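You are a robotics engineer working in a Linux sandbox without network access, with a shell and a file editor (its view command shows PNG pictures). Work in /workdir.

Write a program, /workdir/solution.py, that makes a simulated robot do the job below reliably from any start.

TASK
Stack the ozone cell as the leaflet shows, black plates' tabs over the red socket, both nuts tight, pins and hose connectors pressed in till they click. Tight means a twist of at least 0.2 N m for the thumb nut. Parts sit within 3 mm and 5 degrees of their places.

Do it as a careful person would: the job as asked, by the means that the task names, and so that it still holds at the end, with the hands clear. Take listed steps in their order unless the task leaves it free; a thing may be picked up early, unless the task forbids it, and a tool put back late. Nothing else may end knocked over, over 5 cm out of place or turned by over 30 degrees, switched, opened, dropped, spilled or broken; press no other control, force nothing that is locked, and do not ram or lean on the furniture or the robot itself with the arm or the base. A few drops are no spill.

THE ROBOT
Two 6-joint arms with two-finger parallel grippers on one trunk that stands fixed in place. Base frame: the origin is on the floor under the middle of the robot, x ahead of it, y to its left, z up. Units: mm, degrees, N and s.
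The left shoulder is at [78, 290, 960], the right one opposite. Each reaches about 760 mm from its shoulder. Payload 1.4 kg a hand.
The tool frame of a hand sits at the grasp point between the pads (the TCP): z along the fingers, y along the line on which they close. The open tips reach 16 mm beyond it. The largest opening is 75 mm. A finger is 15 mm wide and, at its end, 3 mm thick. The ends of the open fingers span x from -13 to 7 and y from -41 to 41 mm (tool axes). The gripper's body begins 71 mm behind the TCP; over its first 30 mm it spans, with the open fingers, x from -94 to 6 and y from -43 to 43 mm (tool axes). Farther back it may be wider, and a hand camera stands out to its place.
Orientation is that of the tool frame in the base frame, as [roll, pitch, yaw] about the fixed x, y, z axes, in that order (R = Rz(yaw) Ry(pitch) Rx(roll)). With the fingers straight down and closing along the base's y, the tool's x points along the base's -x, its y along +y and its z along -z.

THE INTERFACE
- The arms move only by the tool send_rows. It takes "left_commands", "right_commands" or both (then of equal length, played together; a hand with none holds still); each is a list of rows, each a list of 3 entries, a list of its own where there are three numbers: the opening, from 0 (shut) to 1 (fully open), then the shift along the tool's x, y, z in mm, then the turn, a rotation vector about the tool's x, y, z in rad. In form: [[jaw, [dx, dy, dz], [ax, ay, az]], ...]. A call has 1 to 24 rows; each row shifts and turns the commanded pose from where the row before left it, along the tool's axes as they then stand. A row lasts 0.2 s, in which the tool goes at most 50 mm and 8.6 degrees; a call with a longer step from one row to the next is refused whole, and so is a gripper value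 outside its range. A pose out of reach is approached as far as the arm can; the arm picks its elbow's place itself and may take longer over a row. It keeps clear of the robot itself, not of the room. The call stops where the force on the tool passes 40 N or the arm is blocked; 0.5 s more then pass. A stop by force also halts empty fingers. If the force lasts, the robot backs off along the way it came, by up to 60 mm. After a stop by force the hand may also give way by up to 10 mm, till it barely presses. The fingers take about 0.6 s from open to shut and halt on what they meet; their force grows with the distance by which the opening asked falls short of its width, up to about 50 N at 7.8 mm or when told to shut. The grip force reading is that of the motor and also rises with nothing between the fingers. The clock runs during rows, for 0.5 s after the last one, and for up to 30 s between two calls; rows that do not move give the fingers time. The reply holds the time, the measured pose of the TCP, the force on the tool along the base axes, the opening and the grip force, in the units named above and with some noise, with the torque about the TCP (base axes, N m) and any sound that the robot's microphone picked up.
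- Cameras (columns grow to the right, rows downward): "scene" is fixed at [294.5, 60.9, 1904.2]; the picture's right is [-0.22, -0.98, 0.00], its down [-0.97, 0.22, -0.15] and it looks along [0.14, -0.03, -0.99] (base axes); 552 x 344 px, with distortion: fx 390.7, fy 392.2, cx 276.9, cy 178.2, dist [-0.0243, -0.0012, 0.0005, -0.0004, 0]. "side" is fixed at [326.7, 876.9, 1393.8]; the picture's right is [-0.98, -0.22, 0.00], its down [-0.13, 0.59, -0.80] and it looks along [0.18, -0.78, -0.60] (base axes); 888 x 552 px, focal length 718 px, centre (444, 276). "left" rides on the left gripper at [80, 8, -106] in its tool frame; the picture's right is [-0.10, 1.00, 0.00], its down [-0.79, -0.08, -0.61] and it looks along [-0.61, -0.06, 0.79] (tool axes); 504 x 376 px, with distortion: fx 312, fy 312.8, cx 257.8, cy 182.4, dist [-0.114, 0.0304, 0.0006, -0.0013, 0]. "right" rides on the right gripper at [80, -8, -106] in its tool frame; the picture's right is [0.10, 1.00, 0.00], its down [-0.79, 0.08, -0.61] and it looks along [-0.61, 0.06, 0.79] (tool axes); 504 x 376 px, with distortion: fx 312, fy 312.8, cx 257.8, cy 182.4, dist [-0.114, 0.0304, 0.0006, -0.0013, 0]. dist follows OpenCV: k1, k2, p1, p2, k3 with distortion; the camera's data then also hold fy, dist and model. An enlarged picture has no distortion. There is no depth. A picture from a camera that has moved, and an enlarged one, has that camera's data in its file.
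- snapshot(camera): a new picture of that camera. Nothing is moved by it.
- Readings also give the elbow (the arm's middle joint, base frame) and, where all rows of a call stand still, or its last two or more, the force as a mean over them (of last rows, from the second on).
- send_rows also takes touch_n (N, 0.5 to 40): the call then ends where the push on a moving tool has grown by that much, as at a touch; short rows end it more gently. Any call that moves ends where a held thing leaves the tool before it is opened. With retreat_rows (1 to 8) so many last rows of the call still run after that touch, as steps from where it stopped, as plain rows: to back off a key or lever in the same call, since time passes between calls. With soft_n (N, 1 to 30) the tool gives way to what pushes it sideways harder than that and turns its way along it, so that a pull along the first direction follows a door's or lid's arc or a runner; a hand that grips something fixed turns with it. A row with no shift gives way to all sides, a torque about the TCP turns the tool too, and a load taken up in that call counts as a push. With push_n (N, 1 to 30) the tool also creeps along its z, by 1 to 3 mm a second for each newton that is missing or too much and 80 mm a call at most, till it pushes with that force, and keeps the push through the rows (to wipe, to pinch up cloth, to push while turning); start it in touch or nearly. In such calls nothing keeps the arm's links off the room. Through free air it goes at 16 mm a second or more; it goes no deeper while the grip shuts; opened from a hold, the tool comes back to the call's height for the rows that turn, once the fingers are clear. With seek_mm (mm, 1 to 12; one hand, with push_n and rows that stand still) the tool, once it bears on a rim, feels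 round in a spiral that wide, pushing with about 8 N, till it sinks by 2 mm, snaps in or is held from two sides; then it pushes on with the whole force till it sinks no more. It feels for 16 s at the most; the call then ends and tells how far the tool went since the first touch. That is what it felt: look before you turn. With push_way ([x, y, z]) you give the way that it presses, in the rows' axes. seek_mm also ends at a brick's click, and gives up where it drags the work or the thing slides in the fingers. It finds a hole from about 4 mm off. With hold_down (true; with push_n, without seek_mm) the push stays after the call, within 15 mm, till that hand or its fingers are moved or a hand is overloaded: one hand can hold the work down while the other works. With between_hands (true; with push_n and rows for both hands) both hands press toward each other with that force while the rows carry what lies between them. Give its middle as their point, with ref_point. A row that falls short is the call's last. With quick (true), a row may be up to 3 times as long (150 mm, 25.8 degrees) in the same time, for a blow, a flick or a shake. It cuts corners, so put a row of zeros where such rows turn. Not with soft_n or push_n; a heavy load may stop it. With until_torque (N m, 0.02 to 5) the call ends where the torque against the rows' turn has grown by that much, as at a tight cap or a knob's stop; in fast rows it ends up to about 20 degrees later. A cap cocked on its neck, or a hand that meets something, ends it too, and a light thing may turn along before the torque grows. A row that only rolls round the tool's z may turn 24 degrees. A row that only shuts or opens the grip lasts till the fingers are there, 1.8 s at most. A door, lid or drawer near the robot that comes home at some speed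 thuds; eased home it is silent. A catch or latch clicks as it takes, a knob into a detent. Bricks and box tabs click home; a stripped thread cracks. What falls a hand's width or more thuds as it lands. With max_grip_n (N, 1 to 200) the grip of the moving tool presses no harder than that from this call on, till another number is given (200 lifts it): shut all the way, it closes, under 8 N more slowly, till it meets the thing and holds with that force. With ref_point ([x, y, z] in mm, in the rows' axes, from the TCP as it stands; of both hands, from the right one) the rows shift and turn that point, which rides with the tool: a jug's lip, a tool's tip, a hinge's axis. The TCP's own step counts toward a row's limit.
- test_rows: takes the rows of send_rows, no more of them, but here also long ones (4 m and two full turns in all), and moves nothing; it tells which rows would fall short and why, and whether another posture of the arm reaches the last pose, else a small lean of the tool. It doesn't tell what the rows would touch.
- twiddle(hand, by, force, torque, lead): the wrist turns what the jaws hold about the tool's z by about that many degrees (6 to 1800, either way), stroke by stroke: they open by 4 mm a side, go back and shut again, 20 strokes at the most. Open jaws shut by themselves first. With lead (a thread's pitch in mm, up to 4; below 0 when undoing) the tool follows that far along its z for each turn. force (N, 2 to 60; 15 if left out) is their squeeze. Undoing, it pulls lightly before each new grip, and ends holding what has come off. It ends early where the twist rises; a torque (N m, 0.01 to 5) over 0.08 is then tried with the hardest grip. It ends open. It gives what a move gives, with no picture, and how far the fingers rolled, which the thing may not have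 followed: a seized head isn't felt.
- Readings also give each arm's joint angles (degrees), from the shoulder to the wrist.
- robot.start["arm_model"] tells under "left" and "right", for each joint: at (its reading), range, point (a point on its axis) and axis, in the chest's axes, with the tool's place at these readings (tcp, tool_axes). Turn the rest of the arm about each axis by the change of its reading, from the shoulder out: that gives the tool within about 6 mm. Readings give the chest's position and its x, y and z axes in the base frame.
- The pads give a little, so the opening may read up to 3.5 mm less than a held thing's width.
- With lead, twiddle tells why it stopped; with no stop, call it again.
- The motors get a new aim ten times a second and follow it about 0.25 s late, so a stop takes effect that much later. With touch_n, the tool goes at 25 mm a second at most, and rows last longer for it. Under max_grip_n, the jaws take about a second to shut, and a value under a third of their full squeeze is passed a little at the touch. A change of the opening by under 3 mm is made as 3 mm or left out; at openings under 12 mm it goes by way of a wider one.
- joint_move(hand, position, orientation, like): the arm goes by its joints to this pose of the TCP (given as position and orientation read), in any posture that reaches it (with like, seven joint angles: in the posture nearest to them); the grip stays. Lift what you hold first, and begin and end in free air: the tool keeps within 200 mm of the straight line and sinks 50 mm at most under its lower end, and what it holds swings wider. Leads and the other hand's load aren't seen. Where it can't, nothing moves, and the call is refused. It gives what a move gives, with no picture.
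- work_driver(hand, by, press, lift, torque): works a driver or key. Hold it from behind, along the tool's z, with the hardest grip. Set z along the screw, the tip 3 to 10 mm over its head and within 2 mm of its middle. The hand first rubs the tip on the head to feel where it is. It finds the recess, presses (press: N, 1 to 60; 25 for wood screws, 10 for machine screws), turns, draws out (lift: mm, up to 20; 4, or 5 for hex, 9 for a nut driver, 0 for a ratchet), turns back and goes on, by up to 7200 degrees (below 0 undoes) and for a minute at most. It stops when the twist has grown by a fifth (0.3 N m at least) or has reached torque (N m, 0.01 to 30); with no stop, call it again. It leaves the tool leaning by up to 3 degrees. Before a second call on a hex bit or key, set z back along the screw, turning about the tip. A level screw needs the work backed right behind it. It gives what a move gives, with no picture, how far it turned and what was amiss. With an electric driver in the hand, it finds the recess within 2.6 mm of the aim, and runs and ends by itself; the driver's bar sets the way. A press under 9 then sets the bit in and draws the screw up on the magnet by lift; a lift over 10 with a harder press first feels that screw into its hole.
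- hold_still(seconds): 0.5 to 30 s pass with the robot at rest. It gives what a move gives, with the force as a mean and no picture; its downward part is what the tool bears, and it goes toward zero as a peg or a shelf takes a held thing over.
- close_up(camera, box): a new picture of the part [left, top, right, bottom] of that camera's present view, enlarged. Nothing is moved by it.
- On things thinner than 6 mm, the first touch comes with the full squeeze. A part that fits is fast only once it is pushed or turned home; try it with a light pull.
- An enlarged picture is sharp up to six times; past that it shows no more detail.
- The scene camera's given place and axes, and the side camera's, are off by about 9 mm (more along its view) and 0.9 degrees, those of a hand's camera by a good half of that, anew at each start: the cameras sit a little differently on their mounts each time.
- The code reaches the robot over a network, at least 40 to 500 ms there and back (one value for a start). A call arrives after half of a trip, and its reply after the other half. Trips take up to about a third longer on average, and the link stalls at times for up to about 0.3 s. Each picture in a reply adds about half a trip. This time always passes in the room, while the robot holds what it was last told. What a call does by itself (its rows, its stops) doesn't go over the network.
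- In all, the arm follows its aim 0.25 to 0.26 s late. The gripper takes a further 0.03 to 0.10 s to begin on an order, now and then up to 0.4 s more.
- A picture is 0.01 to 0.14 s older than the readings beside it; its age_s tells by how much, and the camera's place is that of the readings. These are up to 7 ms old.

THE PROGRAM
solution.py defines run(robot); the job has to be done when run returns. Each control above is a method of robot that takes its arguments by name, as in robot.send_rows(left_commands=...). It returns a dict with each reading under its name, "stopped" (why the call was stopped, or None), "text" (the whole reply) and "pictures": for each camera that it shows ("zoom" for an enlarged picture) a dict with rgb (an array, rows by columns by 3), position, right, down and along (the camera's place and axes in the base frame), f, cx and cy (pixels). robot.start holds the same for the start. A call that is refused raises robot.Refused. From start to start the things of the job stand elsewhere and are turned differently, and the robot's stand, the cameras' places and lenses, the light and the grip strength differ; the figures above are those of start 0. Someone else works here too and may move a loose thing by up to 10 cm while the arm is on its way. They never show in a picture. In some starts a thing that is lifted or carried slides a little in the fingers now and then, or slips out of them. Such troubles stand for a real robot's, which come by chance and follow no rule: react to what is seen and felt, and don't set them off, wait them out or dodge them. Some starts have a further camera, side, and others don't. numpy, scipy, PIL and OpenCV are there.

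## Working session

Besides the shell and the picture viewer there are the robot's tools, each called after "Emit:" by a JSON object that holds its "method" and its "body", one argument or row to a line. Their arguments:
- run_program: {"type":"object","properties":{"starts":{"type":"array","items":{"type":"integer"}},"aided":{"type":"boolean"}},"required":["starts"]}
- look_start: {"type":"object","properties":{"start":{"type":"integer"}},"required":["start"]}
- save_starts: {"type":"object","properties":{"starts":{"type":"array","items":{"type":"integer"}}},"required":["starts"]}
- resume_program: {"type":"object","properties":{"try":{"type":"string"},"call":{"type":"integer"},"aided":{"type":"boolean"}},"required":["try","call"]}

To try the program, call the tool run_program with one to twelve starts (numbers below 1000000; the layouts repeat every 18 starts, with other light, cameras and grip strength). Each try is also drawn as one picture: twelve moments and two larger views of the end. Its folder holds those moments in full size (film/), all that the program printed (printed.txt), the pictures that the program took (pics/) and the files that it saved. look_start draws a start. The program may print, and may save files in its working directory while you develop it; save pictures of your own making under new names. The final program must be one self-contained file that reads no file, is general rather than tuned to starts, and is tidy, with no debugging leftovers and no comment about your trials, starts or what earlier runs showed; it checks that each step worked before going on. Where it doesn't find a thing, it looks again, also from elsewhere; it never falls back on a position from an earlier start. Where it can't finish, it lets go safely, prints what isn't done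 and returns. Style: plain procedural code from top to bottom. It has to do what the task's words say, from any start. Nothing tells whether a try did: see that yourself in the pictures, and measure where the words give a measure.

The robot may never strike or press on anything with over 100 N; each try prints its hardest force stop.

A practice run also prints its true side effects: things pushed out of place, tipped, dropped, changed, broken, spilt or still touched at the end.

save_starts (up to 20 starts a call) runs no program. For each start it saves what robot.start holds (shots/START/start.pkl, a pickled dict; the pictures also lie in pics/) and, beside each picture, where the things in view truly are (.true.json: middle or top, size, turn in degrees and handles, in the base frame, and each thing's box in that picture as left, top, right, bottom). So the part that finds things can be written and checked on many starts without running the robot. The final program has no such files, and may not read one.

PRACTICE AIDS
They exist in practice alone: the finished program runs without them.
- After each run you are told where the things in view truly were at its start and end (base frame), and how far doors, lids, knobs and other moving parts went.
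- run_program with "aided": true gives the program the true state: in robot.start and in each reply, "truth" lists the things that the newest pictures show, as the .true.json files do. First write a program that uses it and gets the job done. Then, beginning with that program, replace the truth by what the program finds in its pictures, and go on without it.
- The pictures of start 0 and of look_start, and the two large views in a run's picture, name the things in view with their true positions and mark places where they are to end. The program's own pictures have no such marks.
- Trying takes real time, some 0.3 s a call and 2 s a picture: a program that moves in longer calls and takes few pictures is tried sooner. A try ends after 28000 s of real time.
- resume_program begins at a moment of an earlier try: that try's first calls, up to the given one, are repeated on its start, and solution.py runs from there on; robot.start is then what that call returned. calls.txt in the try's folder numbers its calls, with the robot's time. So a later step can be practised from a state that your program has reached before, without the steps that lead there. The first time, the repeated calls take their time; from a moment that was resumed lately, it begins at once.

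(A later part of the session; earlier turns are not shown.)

```bash
cd /workdir && cat src/50_seeing.py src/55_survey.py
```

```text
# ---------------------------------------------------------------- keeping track of arms, cameras and things

# One Kalman filter holds the error of the overhead camera, each arm's fixed joint offsets, the
# part of them that changes with posture, and the pose of each thing (in base axes, about its origin).
FIXED_SD = rad([2, 2.5, 2.5, 2.5, 2.5, 4])
DRIFT_SD = rad([0.2, 0.3, 0.3, 0.35, 0.35, 0.35])
PLAY_SD = rad([0.1, 0.05, 0.05, 0.06, 0.06, 0.1])
FIT_SD = np.r_[0.2, 0.2, 0.4, rad([0.25, 0.2, 0.12])]
RESTING = np.r_[0.4, rad([0.3, 0.3])]
OCCLUDERS = [[[7, 0, 17.5], [-10, 0, 17.5], [8.5, 3.5, 16], [-10, 3.5, 16], [9, 7.5, -14], [9, 0, -14],
              [-29, 0, -14], [-29, 7.5, -14]],
             [[9, 7.5, -14], [9, 0, -14], [-29, 0, -14], [-29, 7.5, -14], [9, 27, -56], [9, 0, -56],
              [-60, 0, -56], [-60, 27, -56]],
             [[9, 27, -56], [9, 0, -56], [-60, 0, -56], [-60, 27, -56], [9, 40, -75], [-95, 40, -69],
              [-95, 0, -69], [9, 0, -75]]]


def new_slot(sd):
    slot = len(S['x'])
    S['x'], S['P'] = np.r_[S['x'], np.zeros(len(sd))], np.pad(S['P'], (0, len(sd)))
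    S['P'][slot:, slot:] = np.diag(np.square(sd))
    return slot


def set_pose(thing, T, shift, turn=5.0, resting=RESTING):
    """Start afresh with a thing's pose, known to within shift mm and turn degrees."""
    i = slice(thing['slot'], thing['slot'] + 6)
    S['P'][i, :] = S['P'][:, i] = 0
    S['P'][i, i] = np.diag(np.square(np.r_[shift, shift, resting, rad(turn)]))
    thing['T'] = T


def add_thing(kind, T, shift, turn=5.0):
    thing = {'kind': kind, 'shape': SHAPE[kind], 'slot': new_slot(np.ones(6)), 'state': 'loose'}
    set_pose(thing, T, shift, turn)
    THINGS.append(thing)
    return thing


def things(*kinds, state=None):
    return [t for t in THINGS if t['kind'] in kinds and state in (None, t['state'])]


def moved_by(T, x):
    return pose(rotm(x[3:]) @ T[:3, :3], T[:3, 3] + x[:3])


def camera_of(pic):
    """The camera's true pose, its motion per unit of each state, and the point that this motion refers to."""
    J = np.zeros((6, len(S['x'])))
    if 'hand' not in pic:
        J[:, :6] = np.eye(6)
        C = moved_by(given_pose(pic), S['x'][:6])
        return C, J, C[:3, 3]
    hand = pic['hand']
    q, slot = pic['q'] + offsets(hand), ARM[hand]['slot']
    J[:, slot:slot + 12] = np.tile(jacobian(hand, q), 2)
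    T = forward(hand, q)
    return T @ ARM[hand]['mount'], J, T[:3, 3]


def expected(pic, thing):
    """A thing's pose in the camera, and how it changes (along its own axes) with the states."""
    C, J, pivot = camera_of(pic)
    J[:3] += np.cross(J[3:].T, thing['T'][:3, 3] - pivot).T
    J = -J
    J[:, thing['slot']:thing['slot'] + 6] = np.eye(6)
    return inv(C) @ thing['T'], np.kron(np.eye(2), thing['T'][:3, :3].T) @ J


def fit_spread(thing, T):
    """Errors of a fit that its edges don't show; a small thing's distance is the least sure."""
    sight = np.r_[inv(T)[:3, 3], 0, 0, 0] * (0.002 if thing['kind'] in ('base', *FLAT) else 0.008)
    return np.diag(FIT_SD ** 2) + np.outer(sight, sight)


def absorb(pic, thing, seen, H):
    """Correct all states by a thing's pose as fitted in a picture, with information H."""
    H = np.linalg.solve(np.eye(6) + H @ fit_spread(thing, seen), H)
    x0, poses, dx = S['x'], [t['T'] for t in THINGS], np.zeros(len(S['x']))
    for _ in range(3):
        T, J = expected(pic, thing)
        K = S['P'] @ J.T @ np.linalg.solve(np.eye(6) + H @ J @ S['P'] @ J.T, H)
        dx = K @ (twist(inv(T) @ seen) + J @ dx)
        S['x'] = x0 + dx
        for t, T in zip(THINGS, poses):
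            t['T'] = moved_by(T, dx[t['slot']:t['slot'] + 6])
    P = S['P'] - K @ J @ S['P']
    S['P'] = (P + P.T) / 2


def age(hand, q):
    """Let the changing part of an arm's offsets fade with the way it has gone since its last picture."""
    arm = ARM[hand]
    way = norm(q - arm['seen at'])
    keep = np.exp(-way / rad(40))
    i = slice(arm['slot'] + 6, arm['slot'] + 12)
    S['x'][i] *= keep
    S['P'][i, :] *= keep
    S['P'][:, i] *= keep
    S['P'][i, i] += np.diag((1 - keep ** 2) * DRIFT_SD ** 2 + min(1.0, way / rad(0.5)) * PLAY_SD ** 2)
    arm['seen at'] = q


def photo(hand, centre=None, span=None):
    """A picture from a hand; with a centre, enlarged to about span mm round that point."""
    arm = ARM[hand]
    q = read_joints(hand)
    age(hand, q)
    if centre is None:
        pic = call_camera('snapshot', camera=hand)
    else:
        c = apply(inv(tool(hand) @ arm['mount']), centre)
        h, w = arm['lens']['rgb'].shape[:2]
        half = np.array([w, h]) / 2 * np.clip(span * arm['lens']['f'] / max(c[2], 30) / h, 0.25, 0.9)
        mid = np.clip(pixels(arm['lens'], c), half, [w, h] - half)
        pic = call_camera('close_up', camera=hand, box=[int(v) for v in np.r_[mid - half, mid + half]])
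    pic.update(hand=hand, q=q)
    back = inv(arm['mount'])
    for side in (-1, 1):
        for corners in OCCLUDERS:
            c = apply(back, finger(corners, side, width(hand)))
            c[:, 2] = np.maximum(c[:, 2], 15)
            hull = cv2.convexHull(pixels(pic, c).clip(-3000, 3000).round().astype(np.int32))
            cv2.fillConvexPoly(pic['free'], hull, 0)
    body = pixels(pic, apply(back, [[x, y, z] for x, z in ((10, -66), (-95, -66), (10, -95)) for y in (-60, 0, 60)]))
    cv2.fillConvexPoly(pic['free'], cv2.convexHull(body.clip(-3000, 3000).round().astype(np.int32)), 0)
    pic['free'] = cv2.erode(pic['free'], np.ones((5, 5), np.uint8))
    return pic


def call_camera(name, **arguments):
    pictures = getattr(S['robot'], name)(**arguments)['pictures']
    return prepared(pictures['zoom' if name == 'close_up' else arguments['camera']])


def set_screens(pic, but):
    """Note which other things may hide edges in this picture."""
    back = inv(camera_of(pic)[0])
    pic['screens'] = [(t['shape'], back @ t['T']) for t in THINGS
                      if t is not but and t['state'] in ('loose', 'set') and norm((t['T'] - but['T'])[:2, 3]) < 200]
    held = ARM[pic['hand']]['held'] if 'hand' in pic else None
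    if held is not None and held is not but:
        pic['screens'].append((held['shape'], inv(ARM[pic['hand']]['mount']) @ held['grip']))


def observe(pic, thing, least=0.55, start=None):
    """Find a resting thing near where it is expected and correct the states; gives the share of edges found."""
    set_screens(pic, thing)
    T0, J = expected(pic, thing)
    spread = J @ S['P'] @ J.T + fit_spread(thing, T0)
    sd = np.sqrt(np.diag(spread))
    T = T0 if start is None else start
    if start is None and sd[:2].max() * pic['f'] / norm(T0[:3, 3]) > 2.5:
        T = search(pic, thing['shape'], T0, min(3 * sd[:2].max(), 35), 2 * int(min(1.5 * deg(sd[5]), 6)))[0]
    T, share, count, H = fit(pic, thing['shape'], T, np.linalg.inv(spread), T0=T0)
    miss = twist(inv(T0) @ T)
    S['last fit'] = (T, share, count, miss @ np.linalg.solve(spread, miss))
    if count < 20 or share < least or miss @ np.linalg.solve(spread, miss) > 50:
        return 0.0
    absorb(pic, thing, T, H / 2)
    return share


def in_view(pic, thing):
    set_screens(pic, thing)
    T = expected(pic, thing)[0]
    return norm(T[:3, 3]) < 420 and len(edge_points(pic, thing['shape'], T)[0]) > (60 if thing['kind'] in ('base', *FLAT) else 22)


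def observe_all(pic, but=None):
    """Correct the states by all resting things in a picture, the large ones first; gives those that were found."""
    resting = [t for t in things('base', *FLAT) + things('nut', 'bush') if t['state'] == 'loose' and t is not but]
    return [t for t in resting if in_view(pic, t) and observe(pic, t, 0.7)]


def get_bearings(pic):
    """With the arm's errors still unknown, find all large things in view as one shape. True where that worked."""
    group = [t for t in things('base', *FLAT, state='loose') if in_view(pic, t)]
    if not group:
        return False
    lead = max(group, key=lambda t: len(edge_points(pic, t['shape'], expected(pic, t)[0])[0]))
    shape = [('part', t['shape'], inv(lead['T']) @ t['T']) for t in group]
    pic['screens'] = []
    T = search(pic, shape, expected(pic, lead)[0], 40, 12, blur=3)[0]
    T = fit(pic, shape, T, [20, 20, 20, 0.1, 0.1, 0.1], spans=(10, 8, 6, 4, 3, 2))[0]
    return observe(pic, lead, 0.7, start=T) > 0


def begin(robot):
    S.clear(), ARM.clear(), THINGS.clear()
    S.update(robot=robot, reply=robot.start, x=np.zeros(0), P=np.zeros((0, 0)))
    new_slot(np.r_[8, 8, 12, rad([0.8, 0.8, 0.8])])
    for hand, side in SIDE.items():
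        lens = robot.start['pictures'][hand]
        q = read_joints(hand)
        mount = pose((inv(reading(hand)) @ given_pose(lens))[:3, :3], [80, 8 * side, -106.5])
        ARM[hand] = {'slot': new_slot(np.r_[FIXED_SD, DRIFT_SD]), 'seen at': q, 'jaw': 1.0, 'held': None, 'trim': np.zeros(6),
                     'lens': lens, 'mount': fit_mount(prepared(lens), mount, width(hand))[0]}
        resync(hand)
# ---------------------------------------------------------------- finding things with the overhead camera

NEEDED = {'base': 1, 'gasket': 5, 'black plate': 2, 'grey plate': 2, 'end plate': 1, 'bush': 2, 'nut': 2,
          'red pin': 1, 'black pin': 1, 'connector': 2}
FURNITURE = {'rack': 2, 'small rack': 1, 'holder': 1}
CELL, CORNER, CELLS = 1.5, np.array([-80.0, -800.0]), (680, 1160)
MAP_Z = 757.0


def level_grid(z, every=1):
    x, y = np.mgrid[:CELLS[0]:every, :CELLS[1]:every] * CELL + CORNER[:, None, None]
    return np.stack([x, y, np.full(x.shape, z)], -1)


def largest_hull(mask, narrowest):
    mask = cv2.morphologyEx(mask.astype(np.uint8), cv2.MORPH_OPEN, np.ones((narrowest, narrowest)))
    _, labels, stats, _ = cv2.connectedComponentsWithStats(mask)
    largest = (labels == 1 + stats[1:, 4].argmax()).astype(np.uint8)
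    return cv2.fillConvexPoly(largest, cv2.convexHull(cv2.findNonZero(largest)), 1) > 0


def overhead_tiles():
    """Enlarged overhead pictures that together show the table as far as the arms reach."""
    wide = call_camera('snapshot', camera='scene')
    P = level_grid(TABLE, 6)
    uv = pixels(wide, apply(inv(camera_of(wide)[0]), P))
    c = sample(cv2.GaussianBlur(wide['rgb'], (0, 0), 1), uv).astype(float)
    bluish = (c[..., 2] > 0.9 * c[..., 1]) & (c[..., 2] > 0.98 * c[..., 0]) & (c[..., 1] > 45)
    mat = largest_hull(bluish, 3)
    near = np.minimum(*[norm(P[..., :2] - shoulder(h)[:2], axis=-1) for h in SIDE]) < 770
    U, whole = uv[mat & near], np.array(wide['rgb'].shape[1::-1])
    low, high = np.maximum(U.min(0) - 5, 0), np.minimum(U.max(0) + 5, whole)
    size = whole * 1.25 * wide['f'] / (wide['position'][2] - TABLE)
    count = np.ceil((high - low - 0.15 * size) / (0.85 * size)).astype(int).clip(1)
    corners = [np.maximum([u, v], 0) for u in np.linspace(low[0], high[0] - size[0], count[0])
               for v in np.linspace(low[1], high[1] - size[1], count[1])]
    return [call_camera('close_up', camera='scene', box=[int(v) for v in np.r_[c, np.minimum(c + size, whole)]])
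            for c in corners if ((U > c) & (U < c + size)).all(1).sum() > 30]


def inset(pic, P):
    """Pixels of points in an overhead picture, and how far they lie inside its border."""
    uv = pixels(pic, apply(inv(camera_of(pic)[0]), P))
    return uv, np.minimum(uv, np.array(pic['rgb'].shape[1::-1]) - 1 - uv).min(-1)


def like_mat(colour):
    return (np.abs(np.log(colour[..., :2] / colour[..., 2:])) < [0.17, 0.13]).all(-1)


def table_map(tiles):
    """The tiles as one picture of the table from straight above, with the mat's colour as one."""
    P = level_grid(MAP_Z)
    total, weight = np.zeros(P.shape), np.zeros(CELLS)
    for pic in tiles:
        uv, inside = inset(pic, P)
        total += inside.clip(0, 20)[..., None] * sample(pic['rgb'], uv)
        weight += inside.clip(0, 20)
    image = total / np.maximum(weight, 1e-6)[..., None] + 4
    image /= np.median(image[(weight > 0) & (image[..., 2] > image[..., 0])], axis=0)
    image[~largest_hull(like_mat(image) & (weight > 0), 7) | (weight == 0)] = 1
    return image.astype(np.float32)


def cells_of(P):
    """Column and row in the map at which points show."""
    eye = S['eye']
    P = eye + (P - eye) * ((MAP_Z - eye[2]) / (P[..., 2:] - eye[2]))
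    return ((P[..., :2] - CORNER) / CELL)[..., ::-1]


def place_of(cell, z):
    P = np.r_[np.array(cell[::-1]) * CELL + CORNER, MAP_Z]
    return S['eye'] + (P - S['eye']) * (z - S['eye'][2]) / (MAP_Z - S['eye'][2])


def colour_at(image, T, points):
    return np.median(sample(image, cells_of(apply(T, points))[None])[0], axis=0)


def paint(mask, T, x0, x1, y0, y1, value=1):
    corners = cells_of(apply(T, [[x0, y0, 0], [x1, y0, 0], [x1, y1, 0], [x0, y1, 0]]))
    cv2.fillConvexPoly(mask, corners.round().astype(np.int32), value)


def strips(image):
    """Places and turns of all outlines as large as a gasket or plate."""
    shade = cv2.GaussianBlur(np.log(image), (0, 0), 0.8)
    gx, gy = (cv2.Sobel(shade, cv2.CV_32F, *d, scale=1 / 8) for d in ((1, 0), (0, 1)))
    xx, xy, yy = (gx * gx).sum(2), (gx * gy).sum(2), (gy * gy).sum(2)
    best, turn = np.zeros(CELLS, np.float32), np.zeros(CELLS)
    for a in rad(np.arange(0, 180, 3)):
        u, v = np.array([np.sin(a), np.cos(a)]), np.array([np.cos(a), -np.sin(a)])
        across, along = (np.sqrt(np.abs(xx * n[0] ** 2 + 2 * xy * n[0] * n[1] + yy * n[1] ** 2)) for n in (v, u))
        sides = []
        for edge, way, out, half, off in ((across - along, u, v, 72, 26), (along - across, v, u, 24, 75)):
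            kernel = np.zeros((101, 101), np.float32)
            cv2.line(kernel, *[tuple(int(c) for c in (50 + k * way * half / CELL).round()) for k in (-1, 1)], 1)
            edge = cv2.dilate(edge.clip(0) / (edge.clip(0) + 0.04), np.ones((2, 2))).astype(np.float32)
            run_of_edge = cv2.filter2D(edge, -1, kernel / kernel.sum())
            sides += [cv2.warpAffine(run_of_edge, np.c_[np.eye(2), k * out * off / CELL - 0.5], CELLS[::-1])
                      for k in (-1, 1)]
        score = np.abs(sides[0] * sides[1]) ** 0.5 * np.abs(sides[2] * sides[3]) ** 0.25
        turn[score > best] = a
        best = np.maximum(best, score)
    found = []
    while len(found) < 25 and best.max() > 0.25:
        row, column = np.unravel_index(best.argmax(), CELLS)
        found.append(((column, row), turn[row, column]))
        paint(best, pose(rz(turn[row, column]), place_of((column, row), MAP_Z)), -60, 60, -20, 20, 0)
    return found


def kind_of_strip(image, cell, turn):
    """What such an outline is, by its colours, and its pose; None where it is none of the parts."""
    T = pose(rz(turn), place_of(cell, MAP_Z))
    rim = [[x, y, 0] for x in (-66, -50, -24, 0, 24, 50, 66) for y in (-20, 20)]
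    body = colour_at(image, T, rim)
    if np.median(np.abs(np.log(sample(image, cells_of(apply(T, rim))[None])[0] / body))) > 0.08:
        return None
    if body[0] > 1.85 * body[1]:
        return 'gasket', T
    if not 1.03 < body[0] / body[2] < 1.65:
        return None
    if all(colour_at(image, T, circle(x, 0, 6, 0, 3)[0]).mean() < 0.78 * body.mean() for x in (-PORT_X, PORT_X)):
        return 'end plate', pose(rz(turn), place_of(cell, TABLE + 12) - UP * 12)
    tab = [[x, y, 0] for x in (80, 85, 90, 104) for y in (-8, 8)]
    unlike = [np.abs(np.log(colour_at(image, T @ pose(rz(k)), tab) / body)).max() for k in (0, np.pi)]
    if min(unlike) < 0.2:
        return 'black plate' if body[1] < 0.75 else 'grey plate', T @ pose(rz(np.pi * np.argmin(unlike)))
    ways = [pose(rz(turn + k), place_of(cell, TABLE + BED_Z) - UP * BED_Z) for k in (0, np.pi)]
    sockets = [colour_at(image, B, circle(SOCKET_X, 0, 6.5, SOCKET_Z, 3)[0]) for B in ways]
    redness = [c[0] / c[1] for c in sockets]
    return ('base', ways[int(np.argmax(redness))]) if max(redness) > 1.6 and body[1] > 1.1 else None


def round_about(image, cell, radius):
    return sample(image, cell + circle(0, 0, 1, 0, 0.5)[0][None, :, :2] * radius / CELL)[0]


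def stands_out(shade, cell, radius):
    """By how much a round patch exceeds what lies round it, on most sides."""
    return float(np.percentile(round_about(shade, cell, radius - 3) - round_about(shade, cell, radius + 5), 35))


def holes(shade):
    """Middles of all small dark spots."""
    depth = np.min([cv2.warpAffine(shade, np.c_[np.eye(2), heading(a)[:2] * 5.7 / CELL], CELLS[::-1])
                    for a in np.arange(8) * np.pi / 4], axis=0) - shade
    depth[:20] = depth[-20:] = depth[:, :20] = depth[:, -20:] = 0
    return np.argwhere((depth > 0.2) & (depth == cv2.dilate(depth, np.ones((9, 9)))))[:, ::-1]


def blobs(mask, narrowest):
    """Middle, turn, length and breadth (mm) of each patch that is at least so narrow."""
    disc = cv2.getStructuringElement(cv2.MORPH_ELLIPSE, (int(narrowest / CELL) | 1,) * 2)
    mask = cv2.morphologyEx(mask.astype(np.uint8), cv2.MORPH_OPEN, disc)
    found = []
    for contour in cv2.findContours(mask, cv2.RETR_EXTERNAL, cv2.CHAIN_APPROX_NONE)[0]:
        middle, (a, b), angle = cv2.minAreaRect(contour)
        found.append((middle, rad(90 - angle if a > b else -angle), (max(a, b) + 1) * CELL, (min(a, b) + 1) * CELL))
    return found


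def filled(mask, gap):
    disc = cv2.getStructuringElement(cv2.MORPH_ELLIPSE, (int(gap / CELL) | 1,) * 2)
    return cv2.morphologyEx(mask.astype(np.uint8), cv2.MORPH_CLOSE, disc)


def find_large(image, taken):
    """The base, the flat parts, the racks and the pins' holder; marks where they lie."""
    red, green, blue = image.transpose(2, 0, 1)
    wood = ((red > 1.65 * blue) & (red > 1.15 * green)).astype(np.uint8)
    found = []
    for kind, T in filter(None, (kind_of_strip(image, *strip) for strip in strips(image))):
        if all(norm((T - U)[:2, 3]) > 45 for _, U in found):
            found.append((kind, T))
            paint(taken, T, *((-122, 122, -52, 52) if kind == 'base' else (-77, 77, -28, 28)))
            paint(taken, T, 0, 111 if kind in ('black plate', 'grey plate') else 0, -14, 14)
    plain_wood = wood * (red < 1.8 * green)
    wood[cv2.dilate(taken, np.ones((3, 3))) > 0] = 0
    for i, (kind, T) in enumerate(found):
        if kind in FLAT[:3]:
            beside = np.zeros(CELLS, np.uint8)
            paint(beside, T, -60, 60, -42, 42)
            if (plain_wood * beside).sum() * CELL ** 2 > 350:
                paint(wood, T, -59, 59, -37, 37)
            else:
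                found[i] = kind, pose(T[:3, :3], place_of(cells_of(T[:3, 3]), TABLE))
    for middle, turn, length, breadth in blobs(filled(wood, 13), 31):
        if 140 < length < 240 and breadth < 68:
            found.append(('holder', pose(rz(turn), place_of(middle, TABLE + 25) - UP * 25)))
            paint(taken, raised(found[-1][1], 25), -102, 102, -26, 26)
        elif 100 < length < 140 and 50 < breadth < 95:
            found.append(('small rack', pose(rz(turn), place_of(middle, MAP_Z) - UP * 17)))
        elif 270 < length < 360 and 100 < breadth < 145:
            found.append(('rack', pose(rz(turn + np.pi / 2), place_of(middle, MAP_Z) - UP * 17)))
    return found


def find_small(image, taken, holders):
    """Connectors, pins, nuts and bushes, the likeliest first."""
    red, green, blue = cv2.GaussianBlur(image, (0, 0), 0.7).transpose(2, 0, 1)
    found = []
    bright_blue = filled(blue > 1.6 * red, 5)
    for middle, turn, length, breadth in blobs(bright_blue, 5):
        if 30 < length < 60 and 11 < breadth < 25:
            ways = [pose(rz(a) @ ry(np.pi / 2), place_of(middle, TABLE + 8) - 23.5 * heading(a)) for a in (turn, turn + np.pi)]
            barb = [[0, y, z] for y in np.arange(-9, 9.1) for z in np.arange(34.0, 45)]
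            bulk = [sample(bright_blue * 100, cells_of(apply(T, barb))[None]).mean() for T in ways]
            found.append((length / 47, 'connector', ways[int(np.argmax(bulk))]))
    for kind, mask, shade in (('red pin', red > 2.1 * green, np.log(red / green)),
                              ('black pin', (green < 0.7) & (red < 1.7 * blue), -np.log(green))):
        for H in holders:
            heads = apply(H, [[x, y, 77] for x in np.arange(-105, 106, 1.5) for y in np.arange(-12, 13, 1.5)])
            scores = [stands_out(shade, c, 8) * mask[int(c[1]), int(c[0])] for c in cells_of(heads)]
            found.append((max(scores), kind, pose(p=heads[np.argmax(scores)] - UP * 71)))
    for cell in holes(np.log(image.mean(2))):
        rim, clear = round_about(image, cell, 6.2), like_mat(round_about(image, cell, 19)).mean()
        colour, hole = np.median(rim, axis=0), image[cell[1], cell[0]].mean()
        if taken[cell[1], cell[0]] or clear < 0.35 or np.log(rim / colour).std(0).max() > 0.3:
            continue
        if colour[1] > 1.35 * colour[2] and colour[0] < 1.8 * colour[1]:
            found.append((stands_out(np.log(green / blue), cell, 13), 'nut', flat(*place_of(cell, TABLE + 16)[:2], TABLE)))
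        elif 1.04 < colour[0] / colour[2] < 1.6 and hole < 0.7 * colour.mean():
            found.append((stands_out(np.log(red / blue / green), cell, 9), 'bush', flat(*place_of(cell, TABLE + 10)[:2], TABLE)))
    return [(kind, T) for score, kind, T in sorted(found, key=lambda f: -f[0]) if score > 0.15]


def easel_outline(image, taken, B):
    """Outline of the leaflet's easel in the base's axes: what is large, no mat and behind the base."""
    behind = np.zeros(CELLS, np.uint8)
    paint(behind, B, -500, 500, -700, -150)
    mask = cv2.morphologyEx(filled(~like_mat(image), 12) * behind * (taken == 0), cv2.MORPH_OPEN, np.ones((31, 31)))
    if not mask.any():
        return np.array([[-250, -200, 0], [250, -200, 0], [250, -500, 0], [-250, -500, 0]])
    corners = cv2.convexHull(cv2.findNonZero(largest_hull(mask, 1).astype(np.uint8)))[:, 0]
    return apply(inv(B), [place_of(cell, TABLE) for cell in corners])


def end_for_end(T):
    return T @ pose(rx(np.pi), (0, 0, 47))


def middle_of(kind, T):
    return apply(T, [0, 0, {'connector': 23, 'red pin': 41, 'black pin': 41}.get(kind, 0)])


def refined(tiles, kind, T):
    """Fit a find's shape in the tile that shows it best: share of edges, tile, pose in that camera, information."""
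    pic = max(tiles, key=lambda tile: inset(tile, middle_of(kind, T))[1])
    back = inv(camera_of(pic)[0])
    if kind not in FLAT + ('base', 'bush', 'nut'):
        return 1.0, pic, back @ T, np.diag(1 / np.square([1.5, 1.5, 1.5, 0.04, 0.04, 0.02]))
    prior = [3, 3, 0.5, 0.005, 0.005, 0.03]
    U, share, _, H = fit(pic, SHAPE[kind], back @ T, prior, spans=(3, 2, 1.5, 1.5))
    return share, pic, U, H + np.diag(0.3 / np.square(prior))


def survey(swing=110):
    """Look at the whole table from above; take up what is new, and what is no longer where it was."""
    for hand in SIDE:
        park(hand, swing)
    tiles = overhead_tiles()
    S['eye'] = camera_of(tiles[0])[0][:3, 3]
    image, taken = table_map(tiles), np.zeros(CELLS, np.uint8)
    found = find_large(image, taken)
    found += find_small(image, taken, [T for kind, T in found if kind == 'holder'])
    built = [t['T'] for t in THINGS if t['kind'] == 'base']
    for kind, count in dict(NEEDED, **FURNITURE).items():
        rated = [(*refined(tiles, kind, T), T) for k, T in found if k == kind]
        known = [t for t in THINGS if t['kind'] == kind and t['state'] in ('loose', 'lost')]
        used = []
        new = []
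        for share, pic, U, H, T in sorted(rated, key=lambda r: -r[0]):
            p = middle_of(kind, T)
            on_base = kind != 'base' and any((np.abs(apply(inv(B), p))[:2] < [110, 30]).all() for B in built)
            if share < 0.35 or on_base or any(norm(p - other) < 15 for other in used):
                continue
            used.append(p)
            same = [t for t in known if t['state'] == 'loose' and norm((middle_of(kind, t['T']) - p)[:2]) < 12]
            if same:
                known = [t for t in known if t is not same[0]]
            else:
                new.append((pic, U, H, T))
        room = count - sum(t['kind'] == kind for t in THINGS)
        for pic, U, H, T in new[:len(known) + room]:
            if len(known):
                thing = known.pop(int(np.argmin([norm((t['T'] - T)[:2, 3]) for t in known])))
            else:
                thing = add_thing(kind, T, 1)
            set_pose(thing, T, 40, 10, np.r_[6, rad([8, 8])] if kind == 'connector' else RESTING)
            thing.update(state='loose', checked=False)
            absorb(pic, thing, U, H / 4)
    if things('base') and 'easel' not in S:
        S['easel'] = easel_outline(image, taken, things('base')[0]['T'])
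```

```bash
cd /workdir && cat src/60_planning.py
```

```text
# ---------------------------------------------------------------- room for the hand

def solid_points(s, step=None):
    """The corners of a box or rod; with a step, points all over it."""
    if s[0] == 'box':
        axes = [np.linspace(a, b, 2 + (int((b - a) / step) if step else 0)) for a, b in zip(s[1], s[2])]
        P = np.array(np.meshgrid(*axes)).reshape(3, -1).T
        return P[((P == s[1]) | (P == s[2])).any(1)]
    if s[0] == 'rod':
        heights = np.linspace(s[4], s[5], 2 + (int((s[5] - s[4]) / step) if step else 0))
        return np.concatenate([circle(*s[1:4], z, step or 8)[0] for z in heights])
    return np.zeros((0, 3))


def points_of(shape, step=10):
    return np.concatenate([solid_points(s, step) for s in shape])


def map_cells(P):
    return (P[..., :2] - CORNER) / CELL


def height_maps(but=None):
    """Height of whatever stands on the table, four times over, widened more and more."""
    heights = np.full(CELLS, TABLE, np.float32)
    if 'easel' in S:
        B = things('base')[0]['T']
        inside = cv2.fillConvexPoly(np.zeros(CELLS, np.uint8), map_cells(apply(B, S['easel']))[:, ::-1].astype(np.int32), 1)
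        behind = S['easel'][:, 1].max() - apply(inv(B), level_grid(TABLE)[inside > 0])[:, 1]
        heights[inside > 0] = TABLE + 8 + 1.3 * behind
    solids = [apply(t['T'], solid_points(s)) for t in THINGS if t is not but and t['state'] in ('loose', 'set')
              for s in t['shape'] if s[0] in ('box', 'rod')]
    for P in sorted(solids, key=lambda P: P[:, 2].max()):
        cv2.fillConvexPoly(heights, cv2.convexHull(map_cells(P)[:, ::-1].round().astype(np.int32)), float(P[:, 2].max()))
    return np.array([cv2.dilate(heights, cv2.getStructuringElement(cv2.MORPH_ELLIPSE, (n, n))) for n in (3, 7, 11, 19)])


def height_under(maps, level, P):
    cells = map_cells(P).round().astype(int)
    return maps[level, cells[..., 0].clip(0, CELLS[0] - 1), cells[..., 1].clip(0, CELLS[1] - 1)]


# A finger in slices: z, its rear x and its thickness.
SLICES = [(16.5, -8.7, 2.5), (8, -14, 3.5), (0, -19, 4.5), (-7, -23, 5.5), (-14, -27, 6.5), (-23, -32, 11),
          (-32, -38, 15), (-42, -48, 19), (-52, -66, 24), (-62, -90, 25)]


def hand_points(hand, opening, shut=None):
    """Points over the hand, in the tool's axes, and which of them are fingertips."""
    F = np.array([[x, t, z] for z, rear, thick in SLICES for t in (0, thick)
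                  for x in np.linspace(rear, 7, 2 + int((7 - rear) / 11))])
    fingers = [finger(F, side, opening) for side in (-1, 1)]
    if shut is not None:
        fingers += [finger(F[F[:, 2] > -10], side, shut) for side in (-1, 1)]
    y = 8 * SIDE[hand]
    P = np.concatenate(fingers + [points_of([box(-94, 6, -43, 43, -101, -71), box(72, 108, y - 15, y + 15, -133, -96),
                                             box(0, 72, -5, 5, -130, -120), rod(-44, 36, -200, -110)], 14)])
    return P, P[:, 2] > -20


def headroom(maps, Ts, P, tips):
    """How far points could sink from each pose: keeping just clear, and keeping well clear."""
    W = P @ Ts[:, :3, :3].transpose(0, 2, 1) + Ts[:, None, :3, 3]
    return [(W[..., 2] - height_under(maps, np.where(tips, *levels), W) - np.where(tips, 0, above)).min(1)
            for levels, above in (((0, 2), 4), ((1, 3), 10))]


def strain(hand, Ts):
    """What it costs the arm to take these poses; infinite where it cannot with some play left."""
    q = inverse(hand, Ts) - offsets(hand)
    spare = deg(np.minimum(q - JOINT_LOW, JOINT_HIGH - q))
    spare[..., 2] = np.minimum(deg(q[..., 2]) - 30, spare[..., 2])
    cost = (np.maximum([12, 12, 22, 12, 14, 14] - spare, 0) ** 2 / 6).sum(-1)
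    cost = cost + np.maximum(240 - norm((Ts[..., :3, 3] - shoulder(hand))[..., :2], axis=-1), 0)
    return np.where(spare.min(-1) > 5, cost, np.inf)


# ---------------------------------------------------------------- ways to hold the parts

PAD = np.array([[6, 0, 16], [-8.7, 0, 16.8], [-42, 0, -40], [8, 0, -40]])


def pad_point(lean, height):
    """The middle of a leaning pad, so high over its lowest corner."""
    P = PAD @ ry(-lean).T
    level = P[:, 2].max() - height
    cuts = [a + (b - a) * (level - a[2]) / (b[2] - a[2]) for a, b in zip(P, np.roll(P, 1, 0))
            if (a[2] - level) * (b[2] - level) < 0]
    return ry(lean) @ np.mean(cuts, axis=0)


def grip(at, turn, lean, cant, across, height, cost, gap=6.5, frame=np.eye(4), pad=None):
    """A grip across a part: the fingers touch it at the point at, so high over their tips.

    With a positive lean the camera's side of the hand is the lower one. Angles are in degrees.
    """
    R = rz(rad(turn)) @ rx(rad(cant)) @ np.diag([-1.0, 1.0, -1.0]) @ ry(rad(-lean))
    pad = pad_point(rad(lean), height + across / 2 * np.tan(rad(abs(cant)))) if pad is None else pad
    G = pose(R, at - R @ pad)
    lowest = min(apply(G, finger(PAD[:2], side, across))[:, 2].min() for side in (-1, 1))
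    return {'G': frame @ G, 'across': across, 'opening': across + 2 * gap, 'below': max(-lowest, 0), 'cost': cost}


def grips_for(kind):
    leans, out = range(-35, 46, 5), []
    if kind in FLAT:
        thick = THICK[kind]
        turns = (0, 180) if thick == 2 else (0,)
        middle = 6 * (thick == 2)
        for turn in turns:
            for lean in leans:
                for x in (-36, -18, 0, 18, 36):
                    cost = abs(lean) / 2 + abs(x - middle) / 4
                    if thick < 12:
                        out += [grip([x, 0, thick / 2], turn, lean, cant, 52, thick / 2 + 5, cost + 3 * abs(cant))
                                for cant in (-5, 0, 5)]
                    if thick > 2 or (x == 0 and abs(lean) <= 15):
                        flush = {2: 60 + 4 * abs(lean - 3), 5: 15, 12: 0}[thick]
                        out += [grip([x, 0, thick / 2], turn, lean, cant, 52, thick / 2 - 0.3, cost + flush + 4 * abs(cant))
                                for cant in ((-5, 0, 5) if thick == 12 else (0,))]
    if kind == 'gasket':
        out += [grip([x, 0, 2.5], 90, lean, cant, 29, height, 40 + abs(lean) / 2 + 2 * abs(cant) + 15 * (height < 3), 5)
                for x in (-60.5, 60.5) for lean in leans for cant in (-10, -5, 0, 5, 10) for height in (2.2, 6.5)]
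    if kind == 'end plate':
        out += [grip([0, 0, 15.5], 90, lean, 0, 58, 3.2, 40 + abs(lean) / 2) for lean in leans]
    for gap, extra in ((7, 0), (4, 15)):
        if kind == 'bush':
            out += [grip([0, 0, 6], 0, lean, 0, 18, 5.5, abs(lean) / 2 + extra, gap) for lean in leans]
        if kind == 'nut':
            out += [grip([0, 0, 11], 0, lean, 0, 26, 8, abs(lean) / 2 + extra, gap) for lean in leans]
        if kind.endswith('pin'):
            out += [grip([0, 0, 72], 0, lean, 0, 15, 0, abs(lean) / 2 + extra, gap, pad=np.array([-2, 0, 6]))
                    for lean in range(-75, 76, 5)]
        if kind == 'connector':
            lying = pose(ry(-np.pi / 2), (0, 0, 24))
            out += [grip([0, 0, 0], turn, lean, 0, 16, height, abs(lean) / 3 + extra + 6 * (6.7 - height), gap, lying)
                    for turn in (0, 180) for lean in leans for height in (6.7, 4.5, 3)]
    return out


def turns_of(kind):
    """The turns about its z axis that leave a part the same."""
    count = {'gasket': 2, 'end plate': 2, 'black plate': 1, 'grey plate': 1}.get(kind, 24)
    return np.array([pose(rz(2 * np.pi * k / count)) for k in range(count)])


def rate(hand, kind, grips, spot, maps, taking):
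    """For each grip: the cost of taking the part from a spot or leaving it there, the best grip pose, and the drop."""
    G = turns_of(kind)[None] @ np.array([g['G'] for g in grips])[:, None]
    Ts = spot['T'] @ G
    slope = deg(np.arcsin(np.abs(Ts[..., 2, 1]).clip(0, 1)))
    cost = strain(hand, Ts) + (0 if kind in FLAT else np.where(slope < 32, slope, np.inf))
    Ts[..., 2, 3] += spot['rise']
    cost = np.maximum(cost, strain(hand, Ts))
    Ts[..., 2, 3] -= spot['rise']
    drop = np.zeros(cost.shape)
    sizes = np.array([(g['opening'], g['across']) for g in grips])
    for size in np.unique(sizes, axis=0):
        m = (sizes == size).all(1)[:, None] & np.isfinite(cost)
        if m.any():
            narrow, wide = headroom(maps, Ts[m], *hand_points(hand, *size))
            drop[m] = np.maximum(-narrow, 0)
            cost[m] += np.clip(-wide - drop[m], 0, 8) * 2
    if not taking and spot['solid']:
        drop = np.maximum(drop, np.array([g['below'] for g in grips])[:, None])
    cost = np.where(drop <= (0.8 if taking else spot['slack']), cost + 1.5 * np.maximum(drop - 6, 0), np.inf)
    i, j = np.arange(len(grips)), cost.argmin(1)
    return cost[i, j], G[i, j], drop[i, j]


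# ---------------------------------------------------------------- planning how a part gets to its place

RELAY_COST = 70.0


def spot_at(T, rise=15.0, slack=10.0, solid=False, cost=0.0):
    """A place for a part: how far it is lifted off, how far it may drop onto it, and whether that has a full floor."""
    return {'T': T, 'rise': rise, 'slack': slack, 'solid': solid, 'cost': cost}


def spare_spots(thing, maps):
    """Free places where a part can be laid down to be taken anew."""
    kind, spots = thing['kind'], []
    P = points_of(thing['shape'], 8)
    if kind in FLAT[:3]:
        for rack in things('rack', 'small rack'):
            for y in np.arange(-124.5, 125, 41.5) if rack['kind'] == 'rack' else [0]:
                spots += [spot_at(rack['T'] @ flat(0, y, 17, turn), cost=0) for turn in (0, np.pi)[:1 + (kind != 'gasket')]]
    if not kind.endswith('pin'):
        corners = np.concatenate([apply(t['T'], points_of(t['shape'], 200)) for t in THINGS if t['state'] != 'held'])
        table = cv2.convexHull(corners[:, :2].astype(np.float32))
        lie = pose(ry(np.pi / 2), (-21.5, 0, 8)) if kind == 'connector' else np.eye(4)
        turns = rad(np.arange(0, {'bush': 1, 'nut': 1, 'gasket': 180, 'end plate': 180}.get(kind, 360), 30))
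        B = things('base')[0]['T']
        for x in range(-360, 361, 45):
            for y in range(-160, 241, 40):
                p = apply(B, [x, y, 0])
                if cv2.pointPolygonTest(table, (float(p[0]), float(p[1])), True) > 15:
                    spots += [spot_at(flat(p[0], p[1], TABLE, yaw_of(B) + turn) @ lie, cost=10) for turn in turns]
    return [s for s in spots if height_under(maps, 3, apply(s['T'], P)).max() < apply(s['T'], P)[:, 2].min() + 1.5]


def reachable(hand, spot):
    return 150 < reach_to(hand, spot['T'][:3, 3]) < 780


def plan(thing, goal, T=None, least=0, most=2):
    """The cheapest way to bring a part to the goal, laying it down on the way if need be: cost and first move."""
    kind, maps = thing['kind'], height_maps(thing)
    if ('grips', kind) not in S:
        S['grips', kind] = grips_for(kind)
    grips = S['grips', kind]
    own = np.array([g['cost'] for g in grips])
    start = spot_at(thing['T'] if T is None else T, 40 if kind.endswith('pin') else 12)

    def rated(spot, taking, among):
        cost, G, drop = np.full((2, len(grips)), np.inf), np.zeros((2, len(grips), 4, 4)), np.zeros((2, len(grips)))
        for k, hand in enumerate(SIDE):
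            i = np.flatnonzero(among[k])
            if len(i) and reachable(hand, spot):
                cost[k, i], G[k, i], drop[k, i] = rate(hand, kind, [grips[n] for n in i], spot, maps, taking)
        return cost, G, drop

    def move(spot, there, after):
        total = take[0] + there[0] + own + spot['cost'] + after
        k, i = np.unravel_index(total.argmin(), total.shape)
        return total[k, i], {'hand': list(SIDE)[k], 'grip': dict(grips[i], G=take[1][k, i]), 'spot': spot,
                             'turned': there[1][k, i], 'drop': there[2][k, i], 'final': spot is goal}

    def cheapest(cost, count):
        return np.isfinite(cost) & (cost <= np.sort(cost, axis=1)[:, [min(count, len(grips) - 1)]])

    everything = np.ones((2, len(grips)), bool)
    take, leave = rated(start, True, everything), rated(goal, False, everything)
    best = move(goal, leave, 0.0 if least == 0 else np.inf)
    if best[0] < RELAY_COST + 30 or most == 0 or np.isinf(take[0]).all() or np.isinf(leave[0]).all():
        return best
    spots = spare_spots(thing, maps)
    first = [rated(s, False, cheapest(take[0] + own, 80)) for s in spots]
    last = np.array([(rated(s, True, cheapest(leave[0] + own, 80))[0] + leave[0] + own).min() for s in spots])
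    best = min([best] + [move(s, there, RELAY_COST + rest) for s, there, rest in zip(spots, first, last)], key=lambda m: m[0])
    if np.isfinite(best[0]) or most == 1:
        return best
    ends = [n for n in np.argsort(last)[:30] if np.isfinite(last[n])]
    onward = np.min([rated(spots[n], False, everything)[0] + last[n] for n in ends] + [own * everything + np.inf], axis=0)
    costs = [move(s, there, 0.0)[0] for s, there in zip(spots, first)]
    return min([best] + [move(spots[n], first[n], 2 * RELAY_COST + (rated(spots[n], True, everything)[0] + own + onward).min())
                         for n in np.argsort(costs)[:60]], key=lambda m: m[0])


def plan_drag(thing, way, distance):
    """How fingertips hook behind a flat part to draw it so far along the level direction way: cost and move."""
    T, best = thing['T'], (np.inf, None)
    P = points_of(thing['shape'], 8)
    around, without = height_maps(), height_maps(thing)
    if any((height_under(without, 1, apply(T, P) + way * d) > T[2, 3] + 1.5).any() for d in np.arange(10, distance + 9, 8)):
        return best
    edge = apply(T, [6 * (thing['kind'] in FLAT[1:3]), 0, 0]) - way * 26
    yaw = np.arctan2(-way[1], -way[0])
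    for hand in SIDE:
        styles = [(lean, 0, 0, opening) for lean in range(0, 46, 5) for opening in (66, 40)]
        styles += [(lean, aside, roll, 0) for lean in range(30, 66, 5) for aside in (-30, -15, 0, 15, 30) for roll in (-90, 90)]
        for lean, aside, roll, opening in styles:
            R = downward(yaw + rad(aside + roll), rad(lean), yaw + rad(aside))
            points, tips = hand_points(hand, opening)
            low = points[tips] @ R.T
            floor = low[:, 2].min()
            deep = min(4.0, T[2, 3] - TABLE - 0.9)
            touching = low[low[:, 2] < floor + deep + P[:, 2].max() + 2]
            start = pose(R, edge - way * (8 + (touching @ way).max()) - UP * (floor + deep))
            poses = np.array([shifted(start, way * d) for d in np.linspace(0, distance + 8, 8)])
            cost = strain(hand, poses).max() + lean / 2 + 40 * (opening == 0) + 10 * (opening < 50) + abs(aside)
            if cost < best[0] and headroom(without, poses, points, tips)[0].min() > -0.5 \
                    and headroom(around, poses[:1], points, tips)[0].min() > -0.5:
                best = (cost, {'hand': hand, 'hook': inv(T) @ start, 'opening': opening, 'shift': way * distance})
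    return best


def best_move(thing, goal):
    """As plan, but a flat part that lies too far out may be drawn nearer first."""
    best = plan(thing, goal, most=1)
    if best[0] > 60 and thing['kind'] in FLAT:
        T = thing['T']
        rack = [r for r in things('rack') if (np.abs((inv(r['T']) @ T)[:2, 3]) < [40, 170]).all() and T[2, 3] > TABLE + 10]
        way = rack[0]['T'][:3, 1] if rack else T[:3, 1]
        way = way * np.sign(way @ (np.array([60, 0, 0]) - T[:3, 3]))
        if rack or T[2, 3] < TABLE + 5:
            for distance in (42, 83, 125, 166, 249):
                if rack and abs(apply(inv(rack[0]['T']), T[:3, 3] + way * distance)[1]) > 135:
                    break
                cost, move = plan_drag(thing, way, distance)
                if cost + 40 < best[0]:
                    total = cost + 40 + distance / 10 + plan(thing, goal, shifted(T, way * distance), most=1)[0]
                    best = min(best, (total, move), key=lambda m: m[0])
    return best if np.isfinite(best[0]) else plan(thing, goal)


def goal_of(kind, slot=0, level=0.0):
    """Where a part is to end: slot is +1 on the red socket's side and -1 on the other."""
    B = things('base')[0]['T']
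    if kind in FLAT:
        return spot_at(B @ flat(0, 0, level, np.pi * (kind == 'grey plate')), STUD_Z + 10 - level, 32, True)
    if kind == 'bush':
        return spot_at(B @ flat(slot * STUD_X, 0, level), STUD_Z + 10 - level, 10)
    if kind == 'nut':
        return spot_at(B @ flat(slot * STUD_X, 0, STUD_Z - 4), 14, 0.5)
    if kind == 'connector':
        return spot_at(B @ flat(slot * PORT_X, 0, level + 6 - 6), 16, 0.5)
    return spot_at(B @ flat(slot * SOCKET_X, 0, SOCKET_Z - 4), 42, 0.5)
```

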